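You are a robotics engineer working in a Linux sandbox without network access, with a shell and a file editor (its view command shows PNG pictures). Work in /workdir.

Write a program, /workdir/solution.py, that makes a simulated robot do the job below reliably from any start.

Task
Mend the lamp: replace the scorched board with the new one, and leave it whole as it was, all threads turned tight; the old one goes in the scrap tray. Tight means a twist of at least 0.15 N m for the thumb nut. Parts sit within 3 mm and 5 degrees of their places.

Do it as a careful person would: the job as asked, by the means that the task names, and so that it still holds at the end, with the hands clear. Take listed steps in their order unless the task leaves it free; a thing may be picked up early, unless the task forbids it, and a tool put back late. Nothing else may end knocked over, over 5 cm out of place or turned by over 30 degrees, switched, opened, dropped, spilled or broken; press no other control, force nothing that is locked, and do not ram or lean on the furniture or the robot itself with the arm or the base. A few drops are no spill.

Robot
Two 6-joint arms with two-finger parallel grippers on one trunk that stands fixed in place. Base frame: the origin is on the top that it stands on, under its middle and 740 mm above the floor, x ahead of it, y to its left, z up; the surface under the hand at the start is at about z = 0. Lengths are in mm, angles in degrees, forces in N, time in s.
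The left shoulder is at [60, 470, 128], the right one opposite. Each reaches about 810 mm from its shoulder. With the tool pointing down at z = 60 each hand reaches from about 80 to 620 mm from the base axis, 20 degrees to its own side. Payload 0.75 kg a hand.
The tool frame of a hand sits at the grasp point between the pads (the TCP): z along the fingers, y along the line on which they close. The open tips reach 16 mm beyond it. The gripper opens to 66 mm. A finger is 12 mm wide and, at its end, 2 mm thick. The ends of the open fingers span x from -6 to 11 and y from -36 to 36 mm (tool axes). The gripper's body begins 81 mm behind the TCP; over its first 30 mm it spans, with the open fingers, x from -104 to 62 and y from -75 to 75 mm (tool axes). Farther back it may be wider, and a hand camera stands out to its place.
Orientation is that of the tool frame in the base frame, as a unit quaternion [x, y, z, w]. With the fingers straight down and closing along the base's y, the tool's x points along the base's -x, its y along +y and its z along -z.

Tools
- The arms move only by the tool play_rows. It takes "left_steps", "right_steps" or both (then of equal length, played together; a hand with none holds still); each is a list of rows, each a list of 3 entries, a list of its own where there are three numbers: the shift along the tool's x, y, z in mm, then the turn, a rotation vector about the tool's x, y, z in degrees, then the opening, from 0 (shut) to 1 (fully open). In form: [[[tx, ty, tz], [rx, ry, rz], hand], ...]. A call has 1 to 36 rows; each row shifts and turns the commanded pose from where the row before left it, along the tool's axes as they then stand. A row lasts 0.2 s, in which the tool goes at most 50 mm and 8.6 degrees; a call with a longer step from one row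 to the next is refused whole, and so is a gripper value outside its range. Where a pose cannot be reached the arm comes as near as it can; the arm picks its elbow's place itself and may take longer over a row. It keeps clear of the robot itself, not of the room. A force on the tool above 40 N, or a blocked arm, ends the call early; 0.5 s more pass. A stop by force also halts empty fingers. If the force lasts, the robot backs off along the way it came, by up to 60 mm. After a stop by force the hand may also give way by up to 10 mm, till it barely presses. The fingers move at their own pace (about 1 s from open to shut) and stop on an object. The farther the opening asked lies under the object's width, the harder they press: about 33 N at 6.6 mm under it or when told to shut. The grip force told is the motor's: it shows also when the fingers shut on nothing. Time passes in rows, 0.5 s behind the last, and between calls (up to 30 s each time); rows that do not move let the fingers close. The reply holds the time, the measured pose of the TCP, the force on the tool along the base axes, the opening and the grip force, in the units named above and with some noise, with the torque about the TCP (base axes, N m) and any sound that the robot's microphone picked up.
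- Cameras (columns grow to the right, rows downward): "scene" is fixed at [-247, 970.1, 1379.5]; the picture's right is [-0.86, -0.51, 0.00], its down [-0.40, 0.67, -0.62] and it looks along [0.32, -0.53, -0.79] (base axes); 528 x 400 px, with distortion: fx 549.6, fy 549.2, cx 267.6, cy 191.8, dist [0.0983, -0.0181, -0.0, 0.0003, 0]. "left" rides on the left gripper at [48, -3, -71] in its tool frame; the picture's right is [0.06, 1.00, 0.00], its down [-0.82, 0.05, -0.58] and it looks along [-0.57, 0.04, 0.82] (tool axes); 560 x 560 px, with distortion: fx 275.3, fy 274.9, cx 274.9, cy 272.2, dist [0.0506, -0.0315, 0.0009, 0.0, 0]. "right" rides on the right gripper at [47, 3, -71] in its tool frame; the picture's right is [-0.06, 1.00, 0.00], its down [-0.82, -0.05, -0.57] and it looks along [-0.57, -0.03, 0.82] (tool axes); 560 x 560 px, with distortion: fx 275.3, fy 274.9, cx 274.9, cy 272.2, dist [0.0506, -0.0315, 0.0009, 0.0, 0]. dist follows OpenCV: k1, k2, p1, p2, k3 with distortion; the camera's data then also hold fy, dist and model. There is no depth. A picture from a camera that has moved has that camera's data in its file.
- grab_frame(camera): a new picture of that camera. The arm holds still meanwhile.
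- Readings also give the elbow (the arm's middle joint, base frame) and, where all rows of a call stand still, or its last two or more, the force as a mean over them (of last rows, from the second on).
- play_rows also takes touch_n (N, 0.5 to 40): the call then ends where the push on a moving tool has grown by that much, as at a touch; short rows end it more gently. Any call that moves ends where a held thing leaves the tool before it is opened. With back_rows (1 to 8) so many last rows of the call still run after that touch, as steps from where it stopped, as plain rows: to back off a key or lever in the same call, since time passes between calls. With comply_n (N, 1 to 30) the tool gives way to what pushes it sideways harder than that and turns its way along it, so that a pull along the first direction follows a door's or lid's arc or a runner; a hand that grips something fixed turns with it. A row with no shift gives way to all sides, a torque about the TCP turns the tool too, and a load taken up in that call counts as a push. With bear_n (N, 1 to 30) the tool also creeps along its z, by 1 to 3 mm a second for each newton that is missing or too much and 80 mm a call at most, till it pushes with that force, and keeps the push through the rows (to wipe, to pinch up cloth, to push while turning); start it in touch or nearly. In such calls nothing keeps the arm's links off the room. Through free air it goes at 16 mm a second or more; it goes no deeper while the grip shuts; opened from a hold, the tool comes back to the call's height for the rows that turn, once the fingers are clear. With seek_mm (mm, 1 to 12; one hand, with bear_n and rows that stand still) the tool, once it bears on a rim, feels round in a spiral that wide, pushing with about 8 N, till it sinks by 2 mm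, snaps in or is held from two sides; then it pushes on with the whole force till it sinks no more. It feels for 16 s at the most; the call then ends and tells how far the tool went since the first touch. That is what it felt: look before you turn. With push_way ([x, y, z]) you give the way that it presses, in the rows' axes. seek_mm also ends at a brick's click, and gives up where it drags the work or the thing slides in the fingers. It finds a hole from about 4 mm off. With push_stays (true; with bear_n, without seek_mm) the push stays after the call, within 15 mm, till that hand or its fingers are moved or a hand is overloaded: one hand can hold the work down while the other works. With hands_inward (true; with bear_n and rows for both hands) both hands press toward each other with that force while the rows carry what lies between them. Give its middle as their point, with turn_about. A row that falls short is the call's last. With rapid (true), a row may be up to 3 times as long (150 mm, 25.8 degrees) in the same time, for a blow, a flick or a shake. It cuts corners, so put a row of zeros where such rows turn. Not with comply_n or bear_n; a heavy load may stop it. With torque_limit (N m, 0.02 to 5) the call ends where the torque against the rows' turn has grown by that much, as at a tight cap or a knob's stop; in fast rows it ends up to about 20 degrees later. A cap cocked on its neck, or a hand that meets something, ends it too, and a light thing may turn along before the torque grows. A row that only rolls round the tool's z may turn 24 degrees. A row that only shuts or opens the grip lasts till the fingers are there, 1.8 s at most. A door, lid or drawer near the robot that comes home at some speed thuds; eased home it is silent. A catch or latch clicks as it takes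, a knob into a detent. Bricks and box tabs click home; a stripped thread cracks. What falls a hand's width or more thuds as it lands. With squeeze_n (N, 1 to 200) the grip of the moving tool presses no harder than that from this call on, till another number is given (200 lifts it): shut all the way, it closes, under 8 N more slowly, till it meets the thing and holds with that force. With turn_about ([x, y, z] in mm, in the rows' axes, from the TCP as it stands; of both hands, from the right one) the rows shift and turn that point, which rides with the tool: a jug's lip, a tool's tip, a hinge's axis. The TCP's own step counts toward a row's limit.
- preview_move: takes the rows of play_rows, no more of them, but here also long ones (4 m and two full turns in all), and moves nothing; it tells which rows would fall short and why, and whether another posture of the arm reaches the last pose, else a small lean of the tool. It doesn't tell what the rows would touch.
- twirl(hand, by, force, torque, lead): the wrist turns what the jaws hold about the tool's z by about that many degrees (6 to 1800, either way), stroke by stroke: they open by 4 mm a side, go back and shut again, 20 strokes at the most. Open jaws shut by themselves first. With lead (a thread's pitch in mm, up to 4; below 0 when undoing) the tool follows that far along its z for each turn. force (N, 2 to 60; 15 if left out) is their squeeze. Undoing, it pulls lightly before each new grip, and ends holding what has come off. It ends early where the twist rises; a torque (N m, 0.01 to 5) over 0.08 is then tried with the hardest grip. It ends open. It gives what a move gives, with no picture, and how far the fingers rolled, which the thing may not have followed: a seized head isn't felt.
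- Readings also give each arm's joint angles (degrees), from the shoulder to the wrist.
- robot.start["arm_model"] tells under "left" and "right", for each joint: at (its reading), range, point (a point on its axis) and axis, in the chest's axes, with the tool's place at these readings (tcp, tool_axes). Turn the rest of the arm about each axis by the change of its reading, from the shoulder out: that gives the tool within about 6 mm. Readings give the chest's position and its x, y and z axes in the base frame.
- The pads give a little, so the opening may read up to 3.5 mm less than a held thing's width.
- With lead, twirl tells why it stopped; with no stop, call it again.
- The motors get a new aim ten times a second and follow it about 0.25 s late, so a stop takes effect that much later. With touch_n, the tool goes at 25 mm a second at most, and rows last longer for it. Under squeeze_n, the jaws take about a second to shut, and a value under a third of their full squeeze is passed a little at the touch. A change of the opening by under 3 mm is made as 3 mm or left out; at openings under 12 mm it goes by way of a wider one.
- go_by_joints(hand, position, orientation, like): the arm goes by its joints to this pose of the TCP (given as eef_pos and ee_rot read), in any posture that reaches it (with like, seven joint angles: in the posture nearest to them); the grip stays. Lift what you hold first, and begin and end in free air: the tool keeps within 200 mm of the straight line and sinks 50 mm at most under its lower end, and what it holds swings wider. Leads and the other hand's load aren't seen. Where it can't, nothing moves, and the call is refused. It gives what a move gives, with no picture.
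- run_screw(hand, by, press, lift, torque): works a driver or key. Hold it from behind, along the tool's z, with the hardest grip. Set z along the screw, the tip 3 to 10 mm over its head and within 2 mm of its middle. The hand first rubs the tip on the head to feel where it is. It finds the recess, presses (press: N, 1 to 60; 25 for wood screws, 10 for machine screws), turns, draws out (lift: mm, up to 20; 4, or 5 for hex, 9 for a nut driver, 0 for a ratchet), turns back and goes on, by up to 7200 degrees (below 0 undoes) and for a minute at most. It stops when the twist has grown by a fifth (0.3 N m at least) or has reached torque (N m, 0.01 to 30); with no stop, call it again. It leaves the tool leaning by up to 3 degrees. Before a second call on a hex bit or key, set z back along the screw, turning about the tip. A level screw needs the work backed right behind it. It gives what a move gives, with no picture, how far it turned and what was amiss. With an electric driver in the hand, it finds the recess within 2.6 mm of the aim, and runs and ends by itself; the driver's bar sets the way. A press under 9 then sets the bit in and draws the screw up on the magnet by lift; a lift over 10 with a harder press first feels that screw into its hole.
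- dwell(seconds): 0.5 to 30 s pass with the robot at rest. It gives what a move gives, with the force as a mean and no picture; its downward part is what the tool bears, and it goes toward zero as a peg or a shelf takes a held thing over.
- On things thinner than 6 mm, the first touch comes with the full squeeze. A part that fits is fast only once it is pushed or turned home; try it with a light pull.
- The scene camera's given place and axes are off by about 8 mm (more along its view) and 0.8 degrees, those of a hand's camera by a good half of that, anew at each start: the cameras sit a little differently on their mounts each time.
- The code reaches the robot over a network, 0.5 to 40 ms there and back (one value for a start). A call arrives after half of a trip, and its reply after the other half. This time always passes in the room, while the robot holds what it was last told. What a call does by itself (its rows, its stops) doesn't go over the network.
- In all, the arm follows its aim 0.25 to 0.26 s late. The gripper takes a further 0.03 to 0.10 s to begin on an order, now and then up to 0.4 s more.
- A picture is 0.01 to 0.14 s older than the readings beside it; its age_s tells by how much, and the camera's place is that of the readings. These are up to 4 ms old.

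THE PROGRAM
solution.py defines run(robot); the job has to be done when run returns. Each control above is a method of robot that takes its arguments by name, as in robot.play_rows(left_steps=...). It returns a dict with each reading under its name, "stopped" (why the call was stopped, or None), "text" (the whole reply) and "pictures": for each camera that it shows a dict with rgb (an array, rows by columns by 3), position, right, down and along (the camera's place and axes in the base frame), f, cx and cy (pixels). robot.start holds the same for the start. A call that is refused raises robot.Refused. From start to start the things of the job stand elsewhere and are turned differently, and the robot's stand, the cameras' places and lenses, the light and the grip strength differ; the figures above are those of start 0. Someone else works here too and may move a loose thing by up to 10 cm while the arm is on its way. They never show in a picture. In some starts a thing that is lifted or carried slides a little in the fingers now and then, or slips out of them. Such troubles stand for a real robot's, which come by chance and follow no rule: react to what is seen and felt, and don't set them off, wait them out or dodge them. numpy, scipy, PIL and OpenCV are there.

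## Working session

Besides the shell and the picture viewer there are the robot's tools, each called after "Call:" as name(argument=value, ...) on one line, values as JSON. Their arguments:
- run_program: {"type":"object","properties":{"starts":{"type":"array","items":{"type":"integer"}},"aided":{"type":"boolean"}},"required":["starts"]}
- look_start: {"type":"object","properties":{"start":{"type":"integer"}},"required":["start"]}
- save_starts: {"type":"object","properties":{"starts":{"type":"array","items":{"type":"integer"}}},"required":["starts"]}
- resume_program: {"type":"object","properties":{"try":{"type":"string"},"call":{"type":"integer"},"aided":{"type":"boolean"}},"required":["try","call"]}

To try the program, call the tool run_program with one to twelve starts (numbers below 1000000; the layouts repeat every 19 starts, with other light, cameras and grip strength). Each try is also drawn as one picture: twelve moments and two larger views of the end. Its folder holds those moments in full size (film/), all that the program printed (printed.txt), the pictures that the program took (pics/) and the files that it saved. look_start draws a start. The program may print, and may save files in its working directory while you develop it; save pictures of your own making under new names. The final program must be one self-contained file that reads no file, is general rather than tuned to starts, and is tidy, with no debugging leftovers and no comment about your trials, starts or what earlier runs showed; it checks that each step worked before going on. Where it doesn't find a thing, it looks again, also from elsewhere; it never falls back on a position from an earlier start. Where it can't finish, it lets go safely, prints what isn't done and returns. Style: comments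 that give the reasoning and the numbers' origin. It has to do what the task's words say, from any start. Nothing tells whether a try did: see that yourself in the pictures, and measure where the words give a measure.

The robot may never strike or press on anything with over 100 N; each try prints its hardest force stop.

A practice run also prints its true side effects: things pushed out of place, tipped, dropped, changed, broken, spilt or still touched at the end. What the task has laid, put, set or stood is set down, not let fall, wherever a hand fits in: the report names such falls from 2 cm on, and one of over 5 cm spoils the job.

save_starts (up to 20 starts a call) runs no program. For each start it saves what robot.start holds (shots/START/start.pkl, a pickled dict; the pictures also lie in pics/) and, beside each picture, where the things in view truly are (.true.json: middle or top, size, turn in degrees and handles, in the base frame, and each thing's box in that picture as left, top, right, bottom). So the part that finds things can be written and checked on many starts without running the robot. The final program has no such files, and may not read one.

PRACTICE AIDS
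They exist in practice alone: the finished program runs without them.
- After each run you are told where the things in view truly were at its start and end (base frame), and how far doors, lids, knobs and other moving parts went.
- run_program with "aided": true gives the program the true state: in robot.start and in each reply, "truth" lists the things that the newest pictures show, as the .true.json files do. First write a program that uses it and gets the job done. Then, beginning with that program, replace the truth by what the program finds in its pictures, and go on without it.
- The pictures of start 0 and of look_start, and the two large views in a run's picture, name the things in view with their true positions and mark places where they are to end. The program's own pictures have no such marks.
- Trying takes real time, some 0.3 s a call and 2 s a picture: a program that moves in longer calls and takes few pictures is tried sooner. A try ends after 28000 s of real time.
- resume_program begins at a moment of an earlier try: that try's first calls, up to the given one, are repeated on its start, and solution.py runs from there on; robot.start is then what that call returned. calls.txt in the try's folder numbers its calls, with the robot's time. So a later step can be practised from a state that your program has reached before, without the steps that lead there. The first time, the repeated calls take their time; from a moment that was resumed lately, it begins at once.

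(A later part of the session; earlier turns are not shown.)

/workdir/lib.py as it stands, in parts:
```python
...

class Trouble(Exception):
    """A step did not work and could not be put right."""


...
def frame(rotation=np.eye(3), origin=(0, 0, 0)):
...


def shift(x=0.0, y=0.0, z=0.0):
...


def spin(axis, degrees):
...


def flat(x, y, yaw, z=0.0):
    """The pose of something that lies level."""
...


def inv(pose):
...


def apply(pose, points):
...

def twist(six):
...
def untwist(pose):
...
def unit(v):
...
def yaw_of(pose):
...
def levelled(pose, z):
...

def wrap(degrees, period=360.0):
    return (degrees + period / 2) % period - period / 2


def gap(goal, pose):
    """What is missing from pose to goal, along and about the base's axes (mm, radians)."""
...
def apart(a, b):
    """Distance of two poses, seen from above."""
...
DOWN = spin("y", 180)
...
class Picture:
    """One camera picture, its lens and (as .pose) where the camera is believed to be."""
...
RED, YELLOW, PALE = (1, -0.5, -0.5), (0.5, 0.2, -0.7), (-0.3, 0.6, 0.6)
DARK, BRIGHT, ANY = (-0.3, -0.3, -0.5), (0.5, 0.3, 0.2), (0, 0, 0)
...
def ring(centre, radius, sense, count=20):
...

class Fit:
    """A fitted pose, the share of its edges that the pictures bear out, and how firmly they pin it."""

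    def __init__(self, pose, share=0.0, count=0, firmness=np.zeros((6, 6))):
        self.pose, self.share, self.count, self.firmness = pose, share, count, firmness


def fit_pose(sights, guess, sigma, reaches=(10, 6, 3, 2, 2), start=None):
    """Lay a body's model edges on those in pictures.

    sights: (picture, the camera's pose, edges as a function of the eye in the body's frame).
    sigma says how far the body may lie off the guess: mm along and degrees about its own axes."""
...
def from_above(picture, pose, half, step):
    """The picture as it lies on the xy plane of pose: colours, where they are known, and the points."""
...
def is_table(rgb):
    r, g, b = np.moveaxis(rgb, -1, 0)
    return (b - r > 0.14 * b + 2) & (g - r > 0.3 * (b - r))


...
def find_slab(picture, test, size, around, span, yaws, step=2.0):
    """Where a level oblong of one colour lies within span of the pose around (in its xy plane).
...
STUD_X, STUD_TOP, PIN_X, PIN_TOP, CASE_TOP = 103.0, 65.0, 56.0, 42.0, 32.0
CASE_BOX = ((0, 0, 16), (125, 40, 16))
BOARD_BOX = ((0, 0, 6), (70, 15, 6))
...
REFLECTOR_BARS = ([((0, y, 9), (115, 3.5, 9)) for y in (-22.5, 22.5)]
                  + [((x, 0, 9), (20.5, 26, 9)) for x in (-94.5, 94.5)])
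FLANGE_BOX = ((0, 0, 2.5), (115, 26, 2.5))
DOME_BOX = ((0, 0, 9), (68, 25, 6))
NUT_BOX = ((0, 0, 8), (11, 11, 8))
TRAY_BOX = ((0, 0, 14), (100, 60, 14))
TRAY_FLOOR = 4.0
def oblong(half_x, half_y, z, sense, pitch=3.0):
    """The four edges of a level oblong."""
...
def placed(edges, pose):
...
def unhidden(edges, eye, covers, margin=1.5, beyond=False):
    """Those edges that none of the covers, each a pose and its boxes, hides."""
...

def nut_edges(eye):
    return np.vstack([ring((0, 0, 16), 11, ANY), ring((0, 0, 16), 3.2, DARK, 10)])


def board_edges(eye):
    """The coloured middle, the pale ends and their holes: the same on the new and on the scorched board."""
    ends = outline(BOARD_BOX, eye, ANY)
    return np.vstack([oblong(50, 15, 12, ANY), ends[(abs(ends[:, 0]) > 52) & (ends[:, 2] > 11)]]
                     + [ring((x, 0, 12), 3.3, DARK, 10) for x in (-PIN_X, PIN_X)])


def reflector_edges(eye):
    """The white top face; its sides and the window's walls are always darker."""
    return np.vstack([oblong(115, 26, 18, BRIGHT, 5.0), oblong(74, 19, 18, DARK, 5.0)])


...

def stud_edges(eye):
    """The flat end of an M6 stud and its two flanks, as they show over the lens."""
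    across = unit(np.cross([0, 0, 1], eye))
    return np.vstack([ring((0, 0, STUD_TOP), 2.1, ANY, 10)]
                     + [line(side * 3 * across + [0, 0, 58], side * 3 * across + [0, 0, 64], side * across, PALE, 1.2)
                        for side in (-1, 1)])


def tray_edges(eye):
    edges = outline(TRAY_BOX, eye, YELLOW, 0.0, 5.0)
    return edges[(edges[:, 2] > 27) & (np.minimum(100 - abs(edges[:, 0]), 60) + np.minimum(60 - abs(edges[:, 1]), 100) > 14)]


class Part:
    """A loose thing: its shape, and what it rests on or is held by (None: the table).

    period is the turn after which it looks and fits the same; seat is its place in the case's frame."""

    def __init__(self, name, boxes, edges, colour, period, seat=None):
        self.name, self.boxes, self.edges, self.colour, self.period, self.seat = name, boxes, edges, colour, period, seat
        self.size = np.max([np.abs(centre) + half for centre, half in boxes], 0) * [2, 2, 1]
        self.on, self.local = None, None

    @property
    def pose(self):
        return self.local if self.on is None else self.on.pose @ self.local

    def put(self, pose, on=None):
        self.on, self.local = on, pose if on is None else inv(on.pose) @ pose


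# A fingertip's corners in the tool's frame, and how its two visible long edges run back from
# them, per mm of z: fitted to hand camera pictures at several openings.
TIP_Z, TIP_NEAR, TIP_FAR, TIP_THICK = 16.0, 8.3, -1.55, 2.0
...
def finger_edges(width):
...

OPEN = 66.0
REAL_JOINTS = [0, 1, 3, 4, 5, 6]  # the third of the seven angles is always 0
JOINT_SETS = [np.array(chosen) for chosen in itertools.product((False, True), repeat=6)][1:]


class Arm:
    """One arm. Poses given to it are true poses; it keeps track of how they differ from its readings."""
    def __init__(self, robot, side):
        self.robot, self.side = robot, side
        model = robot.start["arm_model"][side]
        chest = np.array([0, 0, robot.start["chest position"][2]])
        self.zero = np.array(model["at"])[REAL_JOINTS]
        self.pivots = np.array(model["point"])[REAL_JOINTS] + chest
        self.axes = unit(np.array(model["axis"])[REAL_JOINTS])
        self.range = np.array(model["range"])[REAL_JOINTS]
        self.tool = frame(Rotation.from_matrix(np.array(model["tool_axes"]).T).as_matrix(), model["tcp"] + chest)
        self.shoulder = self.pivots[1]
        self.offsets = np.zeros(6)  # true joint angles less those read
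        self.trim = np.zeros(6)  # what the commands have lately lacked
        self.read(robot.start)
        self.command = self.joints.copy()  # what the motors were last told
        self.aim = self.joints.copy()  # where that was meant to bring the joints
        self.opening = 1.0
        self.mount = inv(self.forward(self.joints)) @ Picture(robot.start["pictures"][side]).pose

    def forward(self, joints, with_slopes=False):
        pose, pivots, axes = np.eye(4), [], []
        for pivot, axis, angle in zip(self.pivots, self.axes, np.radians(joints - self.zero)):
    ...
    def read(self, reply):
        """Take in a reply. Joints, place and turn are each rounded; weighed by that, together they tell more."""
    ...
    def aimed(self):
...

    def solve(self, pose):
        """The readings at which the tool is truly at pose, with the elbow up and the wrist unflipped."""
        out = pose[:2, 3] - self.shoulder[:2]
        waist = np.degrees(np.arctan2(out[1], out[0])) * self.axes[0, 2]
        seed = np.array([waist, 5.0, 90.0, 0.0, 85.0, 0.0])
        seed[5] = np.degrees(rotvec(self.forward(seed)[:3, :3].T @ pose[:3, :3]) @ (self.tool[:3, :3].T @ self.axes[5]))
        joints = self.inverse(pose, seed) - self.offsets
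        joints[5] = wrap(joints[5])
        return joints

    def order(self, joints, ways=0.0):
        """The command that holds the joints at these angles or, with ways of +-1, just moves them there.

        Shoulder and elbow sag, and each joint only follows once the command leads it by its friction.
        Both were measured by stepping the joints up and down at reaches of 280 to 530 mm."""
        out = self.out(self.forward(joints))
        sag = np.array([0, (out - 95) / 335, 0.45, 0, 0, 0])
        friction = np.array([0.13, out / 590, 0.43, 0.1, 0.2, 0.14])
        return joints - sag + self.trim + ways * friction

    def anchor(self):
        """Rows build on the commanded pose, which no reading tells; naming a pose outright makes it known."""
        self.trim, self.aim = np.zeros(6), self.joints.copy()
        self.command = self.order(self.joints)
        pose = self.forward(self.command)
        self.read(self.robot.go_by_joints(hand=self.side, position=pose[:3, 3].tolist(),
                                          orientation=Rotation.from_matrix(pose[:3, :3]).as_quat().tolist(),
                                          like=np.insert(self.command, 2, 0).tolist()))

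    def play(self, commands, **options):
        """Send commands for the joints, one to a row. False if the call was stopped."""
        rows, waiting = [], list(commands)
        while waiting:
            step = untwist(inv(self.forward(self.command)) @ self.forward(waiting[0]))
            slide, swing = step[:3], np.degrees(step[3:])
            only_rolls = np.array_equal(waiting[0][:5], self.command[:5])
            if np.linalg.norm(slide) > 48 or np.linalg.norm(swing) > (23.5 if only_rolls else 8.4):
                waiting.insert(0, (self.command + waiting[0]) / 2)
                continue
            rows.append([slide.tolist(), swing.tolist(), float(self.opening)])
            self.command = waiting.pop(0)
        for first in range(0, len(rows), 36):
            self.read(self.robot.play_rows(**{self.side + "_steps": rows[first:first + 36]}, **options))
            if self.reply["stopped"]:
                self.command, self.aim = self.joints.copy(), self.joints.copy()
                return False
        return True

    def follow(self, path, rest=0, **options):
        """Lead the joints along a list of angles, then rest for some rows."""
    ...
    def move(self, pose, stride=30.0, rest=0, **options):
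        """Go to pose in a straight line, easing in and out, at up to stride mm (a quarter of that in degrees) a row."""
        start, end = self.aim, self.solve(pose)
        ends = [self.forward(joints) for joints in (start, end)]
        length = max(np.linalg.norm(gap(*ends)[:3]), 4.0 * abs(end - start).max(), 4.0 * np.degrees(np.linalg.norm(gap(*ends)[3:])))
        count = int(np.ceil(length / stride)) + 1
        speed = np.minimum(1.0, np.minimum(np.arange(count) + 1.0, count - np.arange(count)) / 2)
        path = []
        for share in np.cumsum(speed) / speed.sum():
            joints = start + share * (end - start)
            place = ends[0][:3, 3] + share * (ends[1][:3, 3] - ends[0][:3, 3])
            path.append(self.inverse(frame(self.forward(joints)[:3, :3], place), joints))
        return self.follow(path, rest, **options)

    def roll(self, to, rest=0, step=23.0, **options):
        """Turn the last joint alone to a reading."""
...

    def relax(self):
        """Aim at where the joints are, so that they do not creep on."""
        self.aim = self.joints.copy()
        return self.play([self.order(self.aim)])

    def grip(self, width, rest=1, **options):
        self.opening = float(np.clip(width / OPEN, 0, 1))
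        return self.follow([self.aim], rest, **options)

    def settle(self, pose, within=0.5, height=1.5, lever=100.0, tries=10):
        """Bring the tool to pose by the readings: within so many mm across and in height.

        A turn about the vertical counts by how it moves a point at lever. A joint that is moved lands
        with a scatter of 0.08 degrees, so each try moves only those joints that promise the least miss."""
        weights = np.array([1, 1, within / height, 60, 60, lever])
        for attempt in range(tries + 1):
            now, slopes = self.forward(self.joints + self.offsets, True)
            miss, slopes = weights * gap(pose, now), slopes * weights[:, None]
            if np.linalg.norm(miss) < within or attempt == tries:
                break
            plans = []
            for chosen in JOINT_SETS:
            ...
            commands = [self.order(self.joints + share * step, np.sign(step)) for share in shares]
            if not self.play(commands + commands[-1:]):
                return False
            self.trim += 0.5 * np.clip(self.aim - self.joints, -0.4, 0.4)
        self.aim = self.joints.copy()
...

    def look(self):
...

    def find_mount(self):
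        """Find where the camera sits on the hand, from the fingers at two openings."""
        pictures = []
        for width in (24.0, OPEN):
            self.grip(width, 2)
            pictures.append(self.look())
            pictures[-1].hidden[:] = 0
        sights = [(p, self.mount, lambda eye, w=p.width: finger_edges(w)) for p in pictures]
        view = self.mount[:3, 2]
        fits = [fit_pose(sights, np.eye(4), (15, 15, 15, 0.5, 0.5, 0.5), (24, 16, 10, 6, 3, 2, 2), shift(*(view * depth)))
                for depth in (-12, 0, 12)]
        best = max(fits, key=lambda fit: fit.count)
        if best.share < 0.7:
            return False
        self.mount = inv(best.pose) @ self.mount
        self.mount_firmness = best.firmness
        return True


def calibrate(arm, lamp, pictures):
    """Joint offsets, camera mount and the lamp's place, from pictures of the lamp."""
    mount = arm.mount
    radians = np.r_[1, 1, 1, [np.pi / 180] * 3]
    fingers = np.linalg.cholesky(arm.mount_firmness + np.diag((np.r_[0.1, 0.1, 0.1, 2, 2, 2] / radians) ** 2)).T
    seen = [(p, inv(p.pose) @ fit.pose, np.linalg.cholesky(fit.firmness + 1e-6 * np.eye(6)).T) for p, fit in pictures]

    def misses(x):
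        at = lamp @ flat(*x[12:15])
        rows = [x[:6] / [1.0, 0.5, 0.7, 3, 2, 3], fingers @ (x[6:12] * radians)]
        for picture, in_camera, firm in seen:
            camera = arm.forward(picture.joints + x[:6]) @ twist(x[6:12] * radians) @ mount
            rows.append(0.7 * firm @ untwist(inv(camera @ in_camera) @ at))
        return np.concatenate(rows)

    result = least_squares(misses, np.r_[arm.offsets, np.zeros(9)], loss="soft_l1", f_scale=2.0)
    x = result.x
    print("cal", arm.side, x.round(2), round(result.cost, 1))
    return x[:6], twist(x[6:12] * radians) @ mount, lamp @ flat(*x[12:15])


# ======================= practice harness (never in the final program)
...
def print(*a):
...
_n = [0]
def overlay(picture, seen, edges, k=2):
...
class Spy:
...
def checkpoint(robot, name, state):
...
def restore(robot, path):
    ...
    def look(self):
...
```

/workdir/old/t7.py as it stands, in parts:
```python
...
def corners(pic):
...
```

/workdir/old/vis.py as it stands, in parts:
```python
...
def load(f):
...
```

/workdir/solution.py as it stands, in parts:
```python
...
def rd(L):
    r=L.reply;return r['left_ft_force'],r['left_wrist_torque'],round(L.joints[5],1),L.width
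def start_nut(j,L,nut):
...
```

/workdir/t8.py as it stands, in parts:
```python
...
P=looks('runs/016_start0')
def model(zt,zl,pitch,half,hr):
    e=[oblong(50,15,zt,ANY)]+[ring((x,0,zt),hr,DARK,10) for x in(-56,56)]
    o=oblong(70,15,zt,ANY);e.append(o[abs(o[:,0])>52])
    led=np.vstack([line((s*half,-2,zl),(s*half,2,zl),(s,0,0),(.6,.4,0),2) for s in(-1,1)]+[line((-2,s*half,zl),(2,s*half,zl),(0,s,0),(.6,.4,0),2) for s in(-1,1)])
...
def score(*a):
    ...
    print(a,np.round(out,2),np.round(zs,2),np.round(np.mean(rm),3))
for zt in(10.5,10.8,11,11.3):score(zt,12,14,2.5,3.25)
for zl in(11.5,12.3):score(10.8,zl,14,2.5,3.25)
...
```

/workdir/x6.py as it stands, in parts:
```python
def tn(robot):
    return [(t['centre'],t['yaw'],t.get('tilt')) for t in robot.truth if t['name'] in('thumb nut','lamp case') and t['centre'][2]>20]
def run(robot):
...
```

View /workdir/v/a.png

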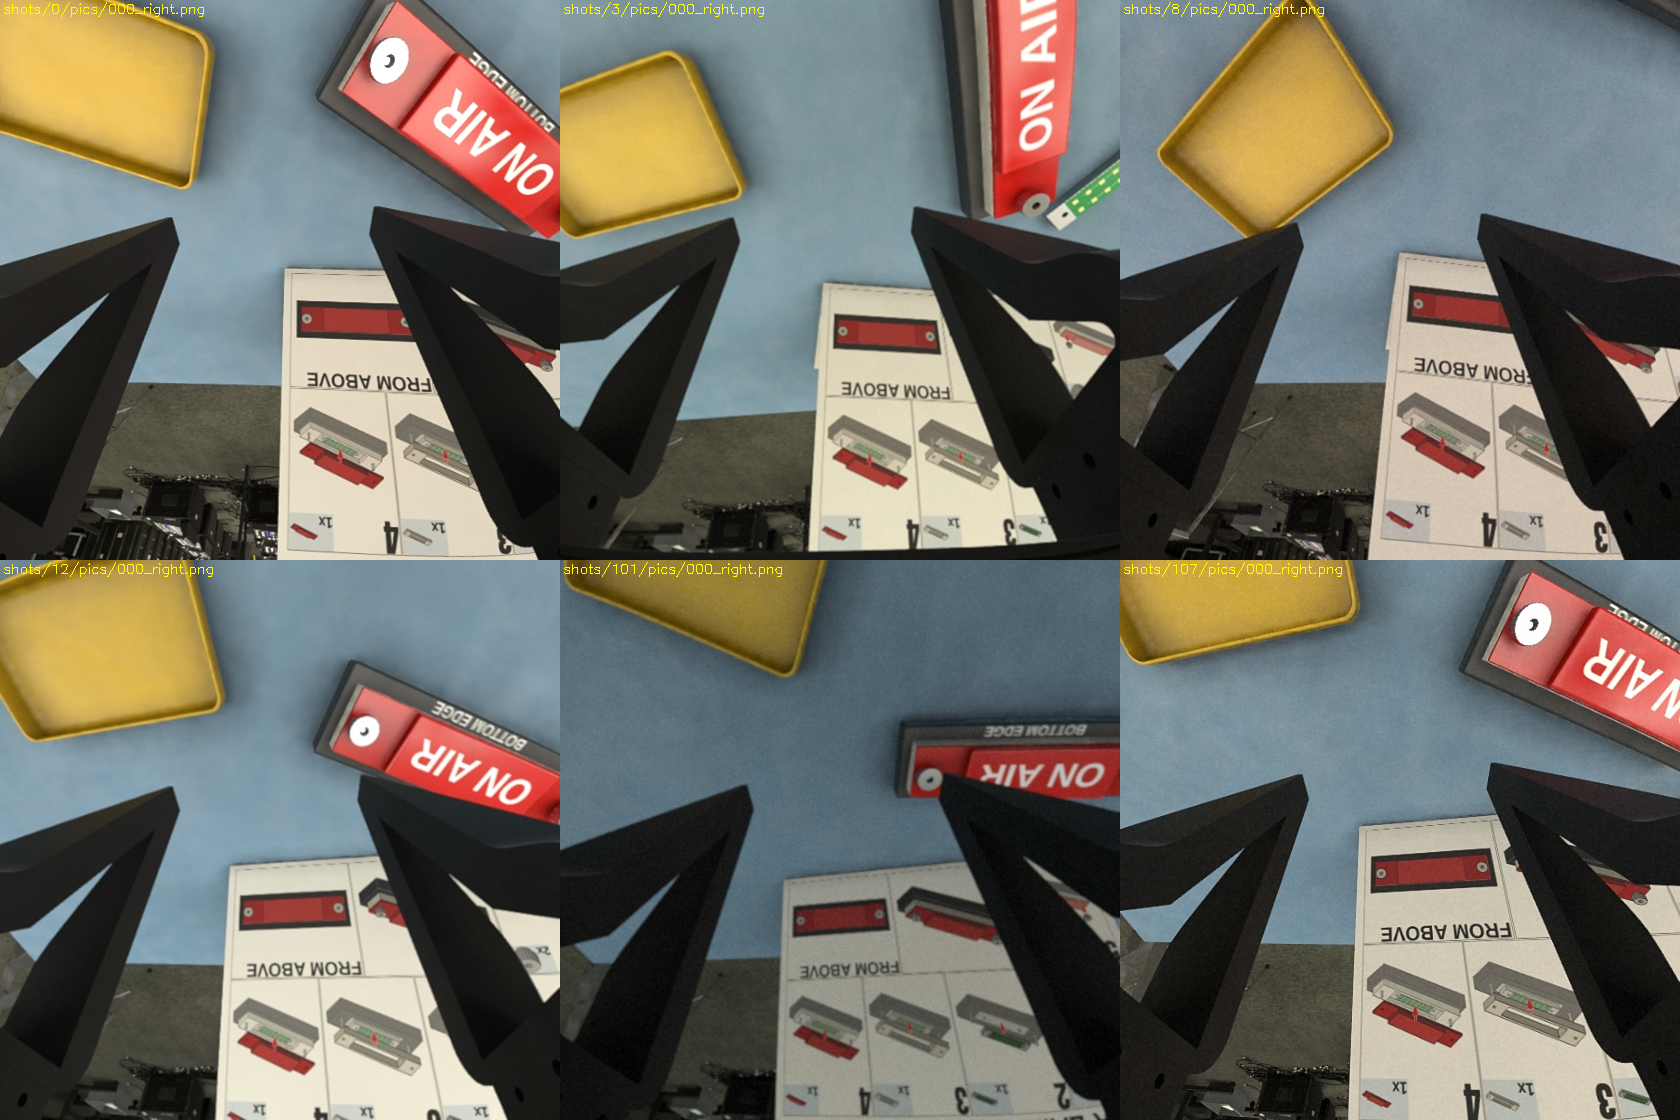

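```bash
cd /workdir; python3 - <<'E'
s=open('t8.py').read()
s=s[:s.index('for zt in(10.5')]
s=s.replace("def model(zt,zl,pitch,half,hr):","def model(zt,zl,pitch,half,hr,w,l):").replace("oblong(50,15,zt","oblong(l,w,zt").replace("oblong(70,15,zt","oblong(70,w,zt")
s+='''
for w in(14.6,14.7,14.8,14.9):score(12,13.3,14,2.5,3.25,w,50)
for l in(50.1,50.2):score(12,13.3,14,2.5,3.25,14.8,l)
for zl in(12.6,13,13.6):score(12,zl,14,2.5,3.25,14.8,50.1)
'''
open('t8.py','w').write(s)
E
python3 t8.py; python3 - <<'E'
import pickle
st=pickle.load(open('/workdir/shots/0/start.pkl','rb'))
print(st['arm_model']['left']);print(st['arm_model']['right'])
for s in (1,5,7,14,103):
    st=pickle.load(open(f'/workdir/shots/{s}/start.pkl','rb'));print(st['left_eef_pos'],st['right_eef_pos'],st['chest position'])
E
```

```text
(12, 13.3, 14, 2.5, 3.25, 14.6, 50) [0.73 0.73 0.98 0.98 0.97] [0.23 0.23 0.56 0.21 0.06] 0.317
(12, 13.3, 14, 2.5, 3.25, 14.7, 50) [0.87 0.84 0.98 0.99 0.98] [ 0.36  0.56  0.44  0.07 -0.02] 0.291
(12, 13.3, 14, 2.5, 3.25, 14.8, 50) [0.98 0.95 0.98 0.99 0.91] [ 0.56  0.25  0.27 -0.04 -0.12] 0.283
(12, 13.3, 14, 2.5, 3.25, 14.9, 50) [0.98 0.98 0.98 0.96 0.86] [ 0.44  0.04  0.24 -0.08 -0.13] 0.293
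(12, 13.3, 14, 2.5, 3.25, 14.8, 50.1) [0.98 0.87 0.98 0.98 0.94] [ 0.55  0.25  0.1  -0.2  -0.22] 0.279
(12, 13.3, 14, 2.5, 3.25, 14.8, 50.2) [0.82 0.82 0.98 0.98 0.94] [ 0.56  0.25 -0.09 -0.36 -0.28] 0.287
(12, 12.6, 14, 2.5, 3.25, 14.8, 50.1) [0.96 0.81 0.98 0.98 0.82] [ 0.93  0.38  0.2  -0.   -0.09] 0.313
(12, 13, 14, 2.5, 3.25, 14.8, 50.1) [0.96 0.86 0.98 0.99 0.91] [ 0.79  0.35  0.2  -0.05 -0.11] 0.284
(12, 13.6, 14, 2.5, 3.25, 14.8, 50.1) [0.96 0.73 0.98 0.98 0.93] [ 0.29  0.33 -0.07 -0.38 -0.42] 0.295
{'at': [28.09, 1.57, 0.01, 89.4, 0.07, 89.9, 27.88], 'range': [[-175.0, 175.0], [-104.0, 70.0], [0.0, 0.0], [2.0, 178.0], [-175.0, 175.0], [-105.0, 126.0], [-175.0, 175.0]], 'point': [[60.0, 470.0, -48.0], [60.0, 470.0, 0.0], [60.0, 470.0, 0.0], [119.8, 438.1, 298.3], [296.2, 343.9, 294.9], [384.4, 296.9, 293.2], [383.0, 297.5, 188.5]], 'axis': [[0.0, 0.0, -1.0], [0.4708, 0.8822, 0.0], [0.0, 0.0, 0.0], [0.4708, 0.8822, 0.0], [-0.8821, 0.4707, 0.0169], [0.4708, 0.8822, -0.0012], [0.014, -0.0061, 0.9999]], 'slides': [False, False, False, False, False, False, False], 'tcp': [381.7, 298.1, 93.5], 'tool_axes': [[-0.9999, 0.0028, 0.0132], [0.0029, 1.0, 0.0061], [-0.0132, 0.0061, -0.9999]]}
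{'at': [55.27, 35.42, 0.0, 38.91, 0.2, 106.71, 55.05], 'range': [[-175.0, 175.0], [-104.0, 70.0], [0.0, 0.0], [2.0, 178.0], [-175.0, 175.0], [-105.0, 126.0], [-175.0, 175.0]], 'point': [[60.0, -470.0, -48.0], [60.0, -470.0, 0.0], [60.0, -470.0, 0.0], [186.7, -287.2, 210.0], [296.4, -129.0, 264.0], [351.2, -49.8, 291.1], [349.9, -51.2, 186.3]], 'axis': [[0.0, 0.0, 1.0], [-0.8219, 0.5697, 0.0], [0.0, 0.0, 0.0], [-0.8219, 0.5697, 0.0], [0.5485, 0.7913, 0.2702], [-0.8224, 0.5689, 0.0034], [-0.0131, -0.013, -0.9998]], 'slides': [False, False, False, False, False, False, False], 'tcp': [348.7, -52.4, 91.4], 'tool_axes': [[-0.9999, -0.004, 0.0123], [-0.0042, 0.9999, -0.0129], [-0.0123, -0.0129, -0.9998]]}
[306.0, 175.6, 251.6] [334.5, -112.0, 220.6] [-0.0, 0.0, 128.1]
[288.4, 409.7, 259.6] [395.5, -469.4, 203.2] [0.1, 0.0, 128.1]
[344.1, 74.0, 220.3] [374.4, -271.2, 221.5] [0.0, 0.0, 127.9]
[267.5, 232.0, 335.0] [347.8, -58.1, 219.5] [-0.2, 0.1, 128.1]
[303.3, 180.7, 266.3] [323.7, -139.9, 269.2] [0.1, -0.2, 128.0]
```

```bash
cd /workdir; git init -q 2>/dev/null; cp -r src old/src_ctx2 2>/dev/null; python3 - <<'E'
p='src/a_base.py'; s=open(p).read()
s=s.replace('''class Trouble(Exception):
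    """A step did not work and could not be put right."""
''','''class Mishap(Exception):
    """A step did not work; it may be tried again."""
''')
s=s.replace('''def wrap(''','''def raised(pose, z):
    """The same pose, lifted to z if it lies lower."""
    return shift(z=max(0.0, z - pose[2, 3])) @ pose


def wrap(''')
open(p,'w').write(s)

p='src/c_parts.py'; s=open(p).read()
a=s.index('def nut_edges'); b=s.index('def reflector_edges')
s=s[:a]+'''def nut_edges(eye):
    return np.vstack([ring((0, 0, 16), 11, ANY), ring((0, 0, 16), 3.2, ANY, 10)])


def board_edges(eye):
    """The coloured middle, the pale ends, their holes and the eight outer LEDs, which no board has burnt."""
    ends, led = oblong(70, 14.8, 12, ANY), oblong(2.5, 2.5, 13.3, (0.6, 0.4, 0), 4.0)
    return np.vstack([oblong(50, 14.8, 12, ANY), ends[abs(ends[:, 0]) > 52]]
                     + [ring((x, 0, 12), 3.25, DARK, 10) for x in (-PIN_X, PIN_X)]
                     + [placed(led, shift(x, y)) for x in (-42, -28, 28, 42) for y in (-7, 7)])


'''+s[b:]
a=s.index('def stud_edges'); b=s.index('class Part')
s=s[:a]+'''def tray_edges(eye):
    """The rim where it stands against the table, without its round corners."""
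    rim = oblong(100, 60, 28, YELLOW, 6.0)
    return rim[((abs(rim[:, 0]) < 86) | (abs(rim[:, 1]) < 46)) & (((eye - rim[:, :3]) * rim[:, 6:9]).sum(1) < 10)]


'''+s[b:]
a=s.index('class Part'); b=s.index('# A fingertip')
s=s[:a]+'''class Part:
    """A loose thing: its shape, and what it rests on or is held by (None: the table).

    It is searched for as an oblong patch of some colour; period is the turn after which it is the same."""

    def __init__(self, name, boxes, edges, period, colour=is_other, patch=None):
        self.name, self.boxes, self.edges, self.period, self.colour = name, boxes, edges, period, colour
        self.size = np.max([np.abs(centre) + half for centre, half in boxes], 0) * [2, 2, 1]
        self.patch = patch or self.size[:2]
        self.on, self.local = None, None

    @property
    def pose(self):
        return self.local if self.on is None else self.on.pose @ self.local

    def put(self, pose, on=None):
        self.on, self.local = on, pose if on is None else inv(on.pose) @ pose


'''+s[b:]
open(p,'w').write(s)

p='src/b_vision.py'; s=open(p).read()
s=s.replace("return (b - r > 0.14 * b + 2) & (g - r > 0.3 * (b - r))","return (b - r > 0.14 * b + 2) & (g - r > 0.3 * (b - r)) & (b > 45)")
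open(p,'w').write(s)

p='src/d_arm.py'; s=open(p).read()
s=s.replace('''OPEN = 66.0
''','''OPEN = 66.0
TRAVEL_Z = 112.0  # of the TCP: a carried part then passes some 20 mm over the nuts on the lamp
# With the fingers down at TRAVEL_Z the arm is stretched at 577 mm from its shoulder. It sets the tool
# finely up to 550 mm, and from 200 mm on a long part in the hand swings clear of the arm's own foot.
NEAR, FAR, FARTHEST = 200.0, 550.0, 565.0
''')
s=s.replace('''        self.mount = inv(self.forward(self.joints)) @ Picture(robot.start["pictures"][side]).pose
''','''        self.mount = inv(self.forward(self.joints)) @ Picture(robot.start["pictures"][side]).pose
        self.mount_firmness = None
        self.calibrated = False
''')
s=s.replace('''    def solve(self, pose):''','''    def post(self, out, bearing, z, pitch=0.0):
        """A pose at a bearing from straight ahead toward the robot's middle, the camera looking outward."""
        inward = -np.sign(self.shoulder[1])
        return flat(*self.shoulder[:2], inward * bearing) @ shift(out, 0, z) @ DOWN @ spin("y", -pitch)

    def solve(self, pose):''')
s=s.replace('''    def order(self''','''    def handiest(self, poses, roll=0.0):
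        """Which of these poses of the tool has the wrist's roll nearest to roll."""
        return int(np.argmin([abs(self.solve(raised(pose, 70))[5] - roll) for pose in poses]))

    def order(self''')
a=s.index('        self.command = self.order(self.joints)\n'); b=s.index('    def play(')
s=s[:a]+'''        command = self.order(self.joints)
        pose = self.forward(command)
        try:
            self.read(self.robot.go_by_joints(hand=self.side, position=pose[:3, 3].tolist(),
                                              orientation=Rotation.from_matrix(pose[:3, :3]).as_quat().tolist(),
                                              like=np.insert(command, 2, 0).tolist()))
            self.command = command
        except self.robot.Refused:
            pass  # the command as reckoned so far has to do

'''+s[b:]
s=s.replace('''        """Send commands for the joints, one to a row. False if the call was stopped."""''','''        """Send commands for the joints, one to a row. False if a limit among the options ended the call.""" '''.rstrip())
s=s.replace('''                self.command, self.aim = self.joints.copy(), self.joints.copy()
                return False
''','''                self.command, self.aim = self.joints.copy(), self.joints.copy()
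                if not options:
                    raise Mishap(self.reply["stopped"])
                return False
''')
s=s.replace('''        path = []
        for share in np.cumsum(speed) / speed.sum():
            joints = start + share * (end - start)
            place = ends[0][:3, 3] + share * (ends[1][:3, 3] - ends[0][:3, 3])
''','''        nearest = min(NEAR, self.out(ends[0]), self.out(ends[1]))
        path = []
        for share in np.cumsum(speed) / speed.sum():
            joints = start + share * (end - start)
            place = ends[0][:3, 3] + share * (ends[1][:3, 3] - ends[0][:3, 3])
            out = place[:2] - self.shoulder[:2]
            place[:2] += unit(out) * max(0.0, nearest - np.linalg.norm(out))  # round the arm's own foot
''')
a=s.index('    def relax('); b=s.index('    def grip(')
s=s[:a]+'''    def rise(self):
        if self.aimed[2, 3] < TRAVEL_Z - 3:
            self.move(raised(self.aimed, TRAVEL_Z), 12)

    def travel(self, pose):
        """Go straight up, across above everything on the table, and straight down to pose."""
        self.rise()
        self.move(raised(pose, TRAVEL_Z), rest=1)
        self.anchor()
        if pose[2, 3] < TRAVEL_Z:
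            self.move(pose, 12, 1)

    def withdraw(self):
        self.rise()
        self.move(self.post(220, 0, 220), rest=1)

'''+s[b:]
s=s.replace('''            if not self.play(commands + commands[-1:]):
                return False
''','''            self.play(commands + commands[-1:])
''')
s=s.replace('''        self.aim = self.joints.copy()
        return np.linalg.norm(miss) < 2 * within
''','''        self.aim = self.joints.copy()
''')
a=s.index('    def find_mount(')
s=s[:a]+'''    def find_mount(self):
        """Find where the camera sits on the hand, from the dark fingers at two openings against the table."""
        for bearing in (25, 0, 50):
            self.move(self.post(240, bearing, 250, -25))
            pictures = []
            for width in (24.0, OPEN):
                self.grip(width, 2)
                pictures.append(self.look())
                pictures[-1].hidden[:] = 0
            sights = [(p, self.mount, lambda eye, w=p.width: finger_edges(w)) for p in pictures]
            fits = [fit_pose(sights, np.eye(4), (15, 15, 15, 0.5, 0.5, 0.5), (24, 16, 10, 6, 3, 2, 2),
                             shift(*(self.mount[:3, 2] * depth))) for depth in (-12, 0, 12)]
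            best = max(fits, key=lambda fit: fit.count)
            if best.share > GOOD:
                self.mount, self.mount_firmness = inv(best.pose) @ self.mount, best.firmness
                return
        raise Mishap("the %s camera does not show the fingers" % self.side)

    def calibrate(self, views):
        """Find the joints' offsets and refine the camera's mount, from pictures of one thing that lies level.

        views: (picture, the thing's fit in it). Returns the thing's pose, or None if the views disagree."""
        radians = np.r_[1, 1, 1, [np.pi / 180] * 3]
        fingers = np.linalg.cholesky(self.mount_firmness + np.diag((np.r_[0.1, 0.1, 0.1, 2, 2, 2] / radians) ** 2)).T
        seen = [(picture.joints, inv(picture.pose) @ fit.pose, np.linalg.cholesky(fit.firmness + 1e-6 * np.eye(6)).T)
                for picture, fit in views]
        guess = levelled(views[-1][1].pose, 0)

        def misses(x):
            # The offsets expected, in degrees: the readings are off mostly in the three light wrist joints.
            rows = [x[:6] / [1.0, 0.5, 0.7, 3, 2, 3], fingers @ (x[6:12] * radians)]
            for joints, in_camera, firm in seen:
                camera = self.forward(joints + x[:6]) @ twist(x[6:12] * radians) @ self.mount
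                rows.append(0.7 * firm @ untwist(inv(camera @ in_camera) @ guess @ flat(*x[12:])))
            return np.concatenate(rows)

        result = least_squares(misses, np.r_[self.offsets, np.zeros(9)], loss="soft_l1", f_scale=2.0)
        print("cal", self.side, len(views), result.x.round(2), round(result.cost, 1))  #DBG
        if result.cost > 40 * len(views):
            return None
        self.offsets, self.mount = result.x[:6], twist(result.x[6:12] * radians) @ self.mount
        self.calibrated = True
        return guess @ flat(*result.x[12:])
'''
open(p,'w').write(s)
p='src/b_vision.py'; s=open(p).read()
s=s.replace('''class Fit:''','''GOOD = 0.6  # a fit is believed from this share on; true ones reach 0.8 to 1


class Fit:''')
open(p,'w').write(s)
E
rm src/e_job.py
cat > src/e_table.py <<'E'


# ---------------------------------------------------------------- the table

class Table:
    """A map of the table before the left arm: where it is bare, and where something tall may stand."""

    STEP, MIDDLE, HALF = 5.0, shift(350, 200), (450, 650)

    def __init__(self, pictures, parts):
        self.bare = False
        for picture in pictures:
            rgb, known, self.points = from_above(picture, self.MIDDLE, self.HALF, self.STEP)
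            sight = self.points - picture.pose[:3, 3]
            steep = np.linalg.norm(sight[..., :2], axis=-1) < 1.7 * abs(sight[..., 2])
            self.bare = self.bare | (known & steep & is_table(rgb))
        # Table lies under the parts too, and in the strips that they hide.
        for part in parts:
            self.bare |= self.under(part.pose, part.size, 30)
        # What is not bare and wider than the tray with its shadow (or has not been seen) counts as tall.
        # So do the robot's trunk and the feet of its arms.
        tall = cv2.morphologyEx((~self.bare).astype(np.uint8), cv2.MORPH_OPEN, np.ones((35, 35), np.uint8)) > 0
        for y, radius in ((0, 70), (470, 80), (-470, 80)):
            tall |= np.linalg.norm(self.points[..., :2] - (60 * (y != 0), y), axis=-1) < radius
        self.bare &= ~tall
        self.headroom = self.distance(~tall)

    def under(self, pose, size, margin=0.0):
        return (abs(apply(inv(pose), self.points)[..., :2]) < np.array(size[:2]) / 2 + margin).all(-1)

    def distance(self, free):
        return cv2.distanceTransform(np.pad(free, 1).astype(np.uint8), cv2.DIST_L2, 5)[1:-1, 1:-1] * self.STEP

    def room(self, parts):
        """How far each point lies from anything but bare table, with these parts on it."""
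        free = self.bare.copy()
        for part in parts:
            free &= ~self.under(part.pose, part.size, 2)
        return self.distance(free)

    def at(self, field, points):
        cell = np.round((points[..., :2] - self.points[0, 0, :2]) / self.STEP).astype(int)
        return field[np.clip(cell[..., 1], 0, field.shape[0] - 1), np.clip(cell[..., 0], 0, field.shape[1] - 1)]

    def place_for(self, part, others, arms, near):
        """A bare place for the part that these arms reach: roomy, close to near, and little turned."""
        room, points = self.room(others), self.points[::2, ::2].reshape(-1, 3)
        for arm in arms:
            out = np.linalg.norm(points[:, :2] - arm.shoulder[:2], axis=1)
            points = points[(out > NEAR + 30) & (out < FAR - 5)]
        # The hand is 130 mm in radius, but only from 100 mm up, and a stand-up card leans away from its foot.
        way = part.pose[:3, 3] + np.linspace(0, 1, 20)[:, None, None] * (points - part.pose[:3, 3])
        headroom = self.at(self.headroom, way)
        points = points[(headroom[-1] > 85) & (headroom.min(0) > np.minimum(100, headroom[[0, -1]].min(0) - 10))]
        best = (-np.inf, None)
        for angle in range(-90, 90, 15) if len(points) else ():
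            turned = flat(0, 0, yaw_of(part.pose) + angle)
            spine = np.outer(np.linspace(-0.5, 0.5, 13) * (part.size[0] - part.size[1] / 2), turned[:3, 0])
            margin = self.at(room, points[:, None] + spine).min(1) - part.size[1] / 2
            merit = np.minimum(margin, 55) - 0.05 * np.linalg.norm(points[:, :2] - near[:2, 3], axis=1) - 0.05 * abs(angle)
            merit[margin < 24] = -np.inf  # the open fingers stand 20 mm out at the height of the lamp
            if merit.max() > best[0]:
                best = (merit.max(), shift(*points[np.argmax(merit)]) @ turned)
        if best[1] is None:
            raise Mishap("no bare place for the " + part.name)
        return best[1]

    def lets_slide(self, room, start, end):
        """Whether the case can slide from start to end and keep 10 mm from everything."""
        motion = untwist(inv(start) @ end)
        rim = oblong(125, 40, 0, ANY, 15.0)[:, :3]
        return all(self.at(room, apply(start @ twist(share * motion), rim)).min() > 10 for share in np.linspace(0.1, 1, 10))
E
cat > src/f_job.py <<'E'


# ---------------------------------------------------------------- the job

GRIP_Z = 19.0  # of the TCP over a part's underside: the fingertips then end 3 mm above what it lies on
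NUT_HOME, NUT_LOOSE = 55.0, 61.0  # a nut's underside when tight, and on the stud's unthreaded end
STROKE = 160.0  # the wrist rolls 175 degrees either way; on the left arm a rising angle undoes a nut

# How far a part may lie off its expected pose: mm along and degrees about its own axes.
LEVEL, ASKEW = (4, 4, 0.3, 0.1, 0.1, 3), (10, 10, 10, 4, 4, 4)
IN_FINGERS = (4, 1, 3, 1, 5, 1)  # the pads leave it free to slide and to turn between them
WIDE = (16, 10, 6, 3, 2, 2)

# Hand poses (see Arm.post) from which the camera covers the arm's part of the table, over all that stands there.
SURVEY = ((370, 45, 340, 20), (370, 70, 340, 20), (200, 85, 320, 0),
          (200, 40, 320, 0), (200, -10, 320, 0), (370, 5, 340, 20))


class Job:
    def __init__(self, robot):
        self.left, self.right = Arm(robot, "left"), Arm(robot, "right")
        self.case = Part("lamp case", [CASE_BOX], case_edges, 360)
        self.old = Part("scorched board", [BOARD_BOX], board_edges, 180)
        self.new = Part("new board", [BOARD_BOX], board_edges, 180, is_green, (100, 30))
        self.reflector = Part("reflector", REFLECTOR_BARS, reflector_edges, 180)
        self.lens = Part("lens", [FLANGE_BOX, DOME_BOX], lens_edges, 360, is_red)
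        self.nuts = [Part(name, [NUT_BOX], nut_edges, 15) for name in ("first nut", "second nut")]
        self.tray = Part("scrap tray", [TRAY_BOX], tray_edges, 180, is_yellow)
        self.parts = [self.case, self.old, self.new, self.reflector, self.lens, self.tray] + self.nuts
        self.seats = {self.old: shift(z=CASE_TOP), self.reflector: shift(z=CASE_TOP), self.lens: shift(z=50),
                      self.nuts[0]: shift(-STUD_X, 0, NUT_HOME), self.nuts[1]: shift(STUD_X, 0, NUT_HOME)}
        for part, seat in self.seats.items():
            part.on, part.local = self.case, seat
        self.seats[self.new] = self.seats[self.old]
        self.table = None
        self.slides = []  # how the lamp was brought within reach

    # ------------------------------------------------------------ seeing

    def known(self):
        return [part for part in self.parts if part.local is not None and (part.on is not self.case or self.case.local is not None)]

    def lying(self, but=None):
        return [part for part in self.known() if part.on is None and part is not but]

    def fit(self, picture, part, guess, sigma, reaches=(10, 6, 3, 2, 2), alone=False):
        """Fit a part with (unless alone) all that sits on it, leaving out the edges that other parts hide."""
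        poses = {other: inv(guess) @ other.pose for other in self.known()}
        poses.update({other: other.local for other in self.parts if other.on is part})
        poses[part] = np.eye(4)

        def edges(eye):
            rows = []
            for one, at in poses.items():
                if one is part or (one.on is part and not alone):
                    covers = [(inv(at) @ pose, other.boxes) for other, pose in poses.items()
                              if other is not one and (guess @ pose)[2, 3] > (guess @ at)[2, 3] - 1]
                    own_eye = apply(inv(at), eye)
                    rows.append(placed(unhidden(one.edges(own_eye), own_eye, covers), at))
            return np.vstack(rows)

        return fit_pose([(picture, picture.pose, edges)], guess, sigma, reaches)

    def see(self, picture, part):
        """Bring a resting part's pose up to date. False if the picture does not show it near there."""
        fit = self.fit(picture, part, part.pose, LEVEL)
        if fit.share < GOOD:
            return False
        if part is self.case:  # what sits on it has 0.75 mm of play, so its own edges have the last word
            fit = self.fit(picture, part, fit.pose, (0.5, 0.5, 0.1, 0.1, 0.1, 0.2), (2, 2), alone=True)
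        part.put(levelled(fit.pose, part.pose[2, 3]), part.on)
        return True

    def spot(self, picture, part, around, span, sigma=LEVEL):
        """Search a picture for a part on the table within span of around: first by colour, then by its edges."""
        mark = self.lens if part is self.case and self.lens.on is part else part
        top = mark.size[2] - 4 + (mark.local[2, 3] if mark is not part else 0)
        step = float(np.clip(mark.patch[1] / 10, 2, 4))
        guess, score = find_slab(picture, mark.colour, mark.patch, shift(*around[:2, 3], top), span,
                                 range(0, min(180, part.period), 5), step)
        if score < 0.3:
            return Fit(around)
        guess = levelled(guess, 0)
        fits = [self.fit(picture, part, guess @ spin("z", angle), sigma, WIDE) for angle in (0, 180)[:1 + part.period // 360]]
        if mark is self.case:  # the open case looks the same from both ends; a push does not turn it round
            return min(fits, key=lambda fit: abs(wrap(yaw_of(fit.pose) - yaw_of(around))))
        return max(fits, key=lambda fit: fit.count)

    def view(self, arm, place, height, angle, lean=0.0):
        """A picture of place from height, turned by angle from the arm's outward direction."""
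        out = place[:2, 3] - arm.shoulder[:2]
        lean += np.clip((arm.out(place) - 380) / 9, 0, 28)  # leaning back brings a far place within reach
        pose = (flat(*place[:2, 3], np.degrees(np.arctan2(out[1], out[0])), 40) @ spin("y", -lean) @ spin("z", angle)
                @ shift(30 - 0.27 * height, 0, height - 40) @ DOWN)  # 15 degrees ahead of the camera is clear of the fingers
        arm.rise()
        arm.move(pose, rest=1)
        return arm.look()

    def sweep(self, arm):
        """Pictures of the arm's part of the table, one after the other."""
        arm.rise()
        for post in SURVEY:
            arm.move(arm.post(*post), rest=1)
            yield arm.look()

    def spot_anywhere(self, pictures, part, sigma=LEVEL):
        fits = [self.spot(picture, part, picture.hand, 400, sigma) for picture in pictures]
        return max(fits, key=lambda fit: fit.count * (fit.share > GOOD))

    def search(self, arm, part):
        """Find a part that is not where it was: from above its last place, from two sides, then everywhere."""
        for angle in (0, 70, -70) if part.local is not None else ():
            fit = self.spot(self.view(arm, part.pose, 270, angle), part, part.pose, 160)
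            if fit.share > GOOD:
                break
        else:
            fit = self.spot_anywhere(list(self.sweep(arm)), part)
        if fit.share < GOOD:
            raise Mishap("the %s is not to be seen" % part.name)
        part.put(levelled(fit.pose, 0))

    def find(self, arm, part, hover):
        """Bring the hand to hover(), a pose that depends on the part's, with the part in sight."""
        for _ in range(4):
            before = part.pose
            arm.travel(hover())
            if not self.see(arm.look(), part):
                self.search(arm, self.case if part.on is self.case else part)
            elif apart(before, part.pose) < 8:
                return
        raise Mishap("the %s is not where it should be" % part.name)

    def calibrate(self, arm, part):
        """Look at a part from five sides, and learn from that where the hand truly is. Returns the pictures."""
        pictures, views = [], []
        for along, height, angle, lean in ((0, 230, 0, 0), (-40, 180, 80, 0), (40, 190, -80, 0),
                                           (40, 170, 35, 8), (-40, 160, -35, -5)):
            pictures.append(self.view(arm, part.pose @ shift(along), height, angle, lean))
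            fit = self.spot(pictures[-1], part, part.pose, 130, ASKEW)
            if fit.share > GOOD:
                views.append((pictures[-1], fit))
                part.put(levelled(fit.pose, 0))
        if part.period == 180:
            for _, fit in views:
                if abs(wrap(yaw_of(fit.pose) - yaw_of(part.pose))) > 90:
                    fit.turn_round()
        pose = arm.calibrate(views) if len(views) >= 4 else None
        if pose is None:
            raise Mishap("the views of the %s do not agree" % part.name)
        part.put(pose)
        return pictures

    def get_ready(self, arm, part):
        """Find a part with an arm that is not yet calibrated, and calibrate the arm on it."""
        if arm.mount_firmness is None:
            arm.find_mount()
        pictures = list(self.sweep(arm))
        fit = self.spot_anywhere(pictures, part, ASKEW)
        if fit.share < GOOD:
            raise Mishap("the %s is not to be seen" % part.name)
        part.put(levelled(fit.pose, 0))
        pictures += self.calibrate(arm, part)
        for picture in pictures:
            picture.hand = arm.forward(picture.joints + arm.offsets)
            picture.pose = picture.hand @ arm.mount
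        return pictures

    def survey(self):
        for arm in (self.right, self.left):
            arm.anchor()
            arm.withdraw()
        pictures = self.get_ready(self.left, self.case)
        for part in (self.new, self.tray):
            fit = self.spot_anywhere(pictures[:len(SURVEY)], part)
            if fit.share > GOOD:
                part.put(levelled(fit.pose, 0))
        if self.new.local is None:
            self.search(self.left, self.new)
        self.table = Table(pictures, [self.case, self.new])

    def hand_over(self, arm):
        """Make way for an arm; the right one learns its offsets at the tray, which stands on its side."""
        (self.left if arm is self.right else self.right).withdraw()
        if not arm.calibrated:
            self.get_ready(arm, self.tray)

    # ------------------------------------------------------------ gripping and setting down

    def shut_on(self, arm, name, width):
        """The pads give by up to 3.5 mm."""
        arm.grip(0)
        if not width - 4 < arm.width < width + 1.5:
            arm.grip(width + 16)
            raise Mishap("the fingers missed the " + name)

    def check_load(self, arm, part):
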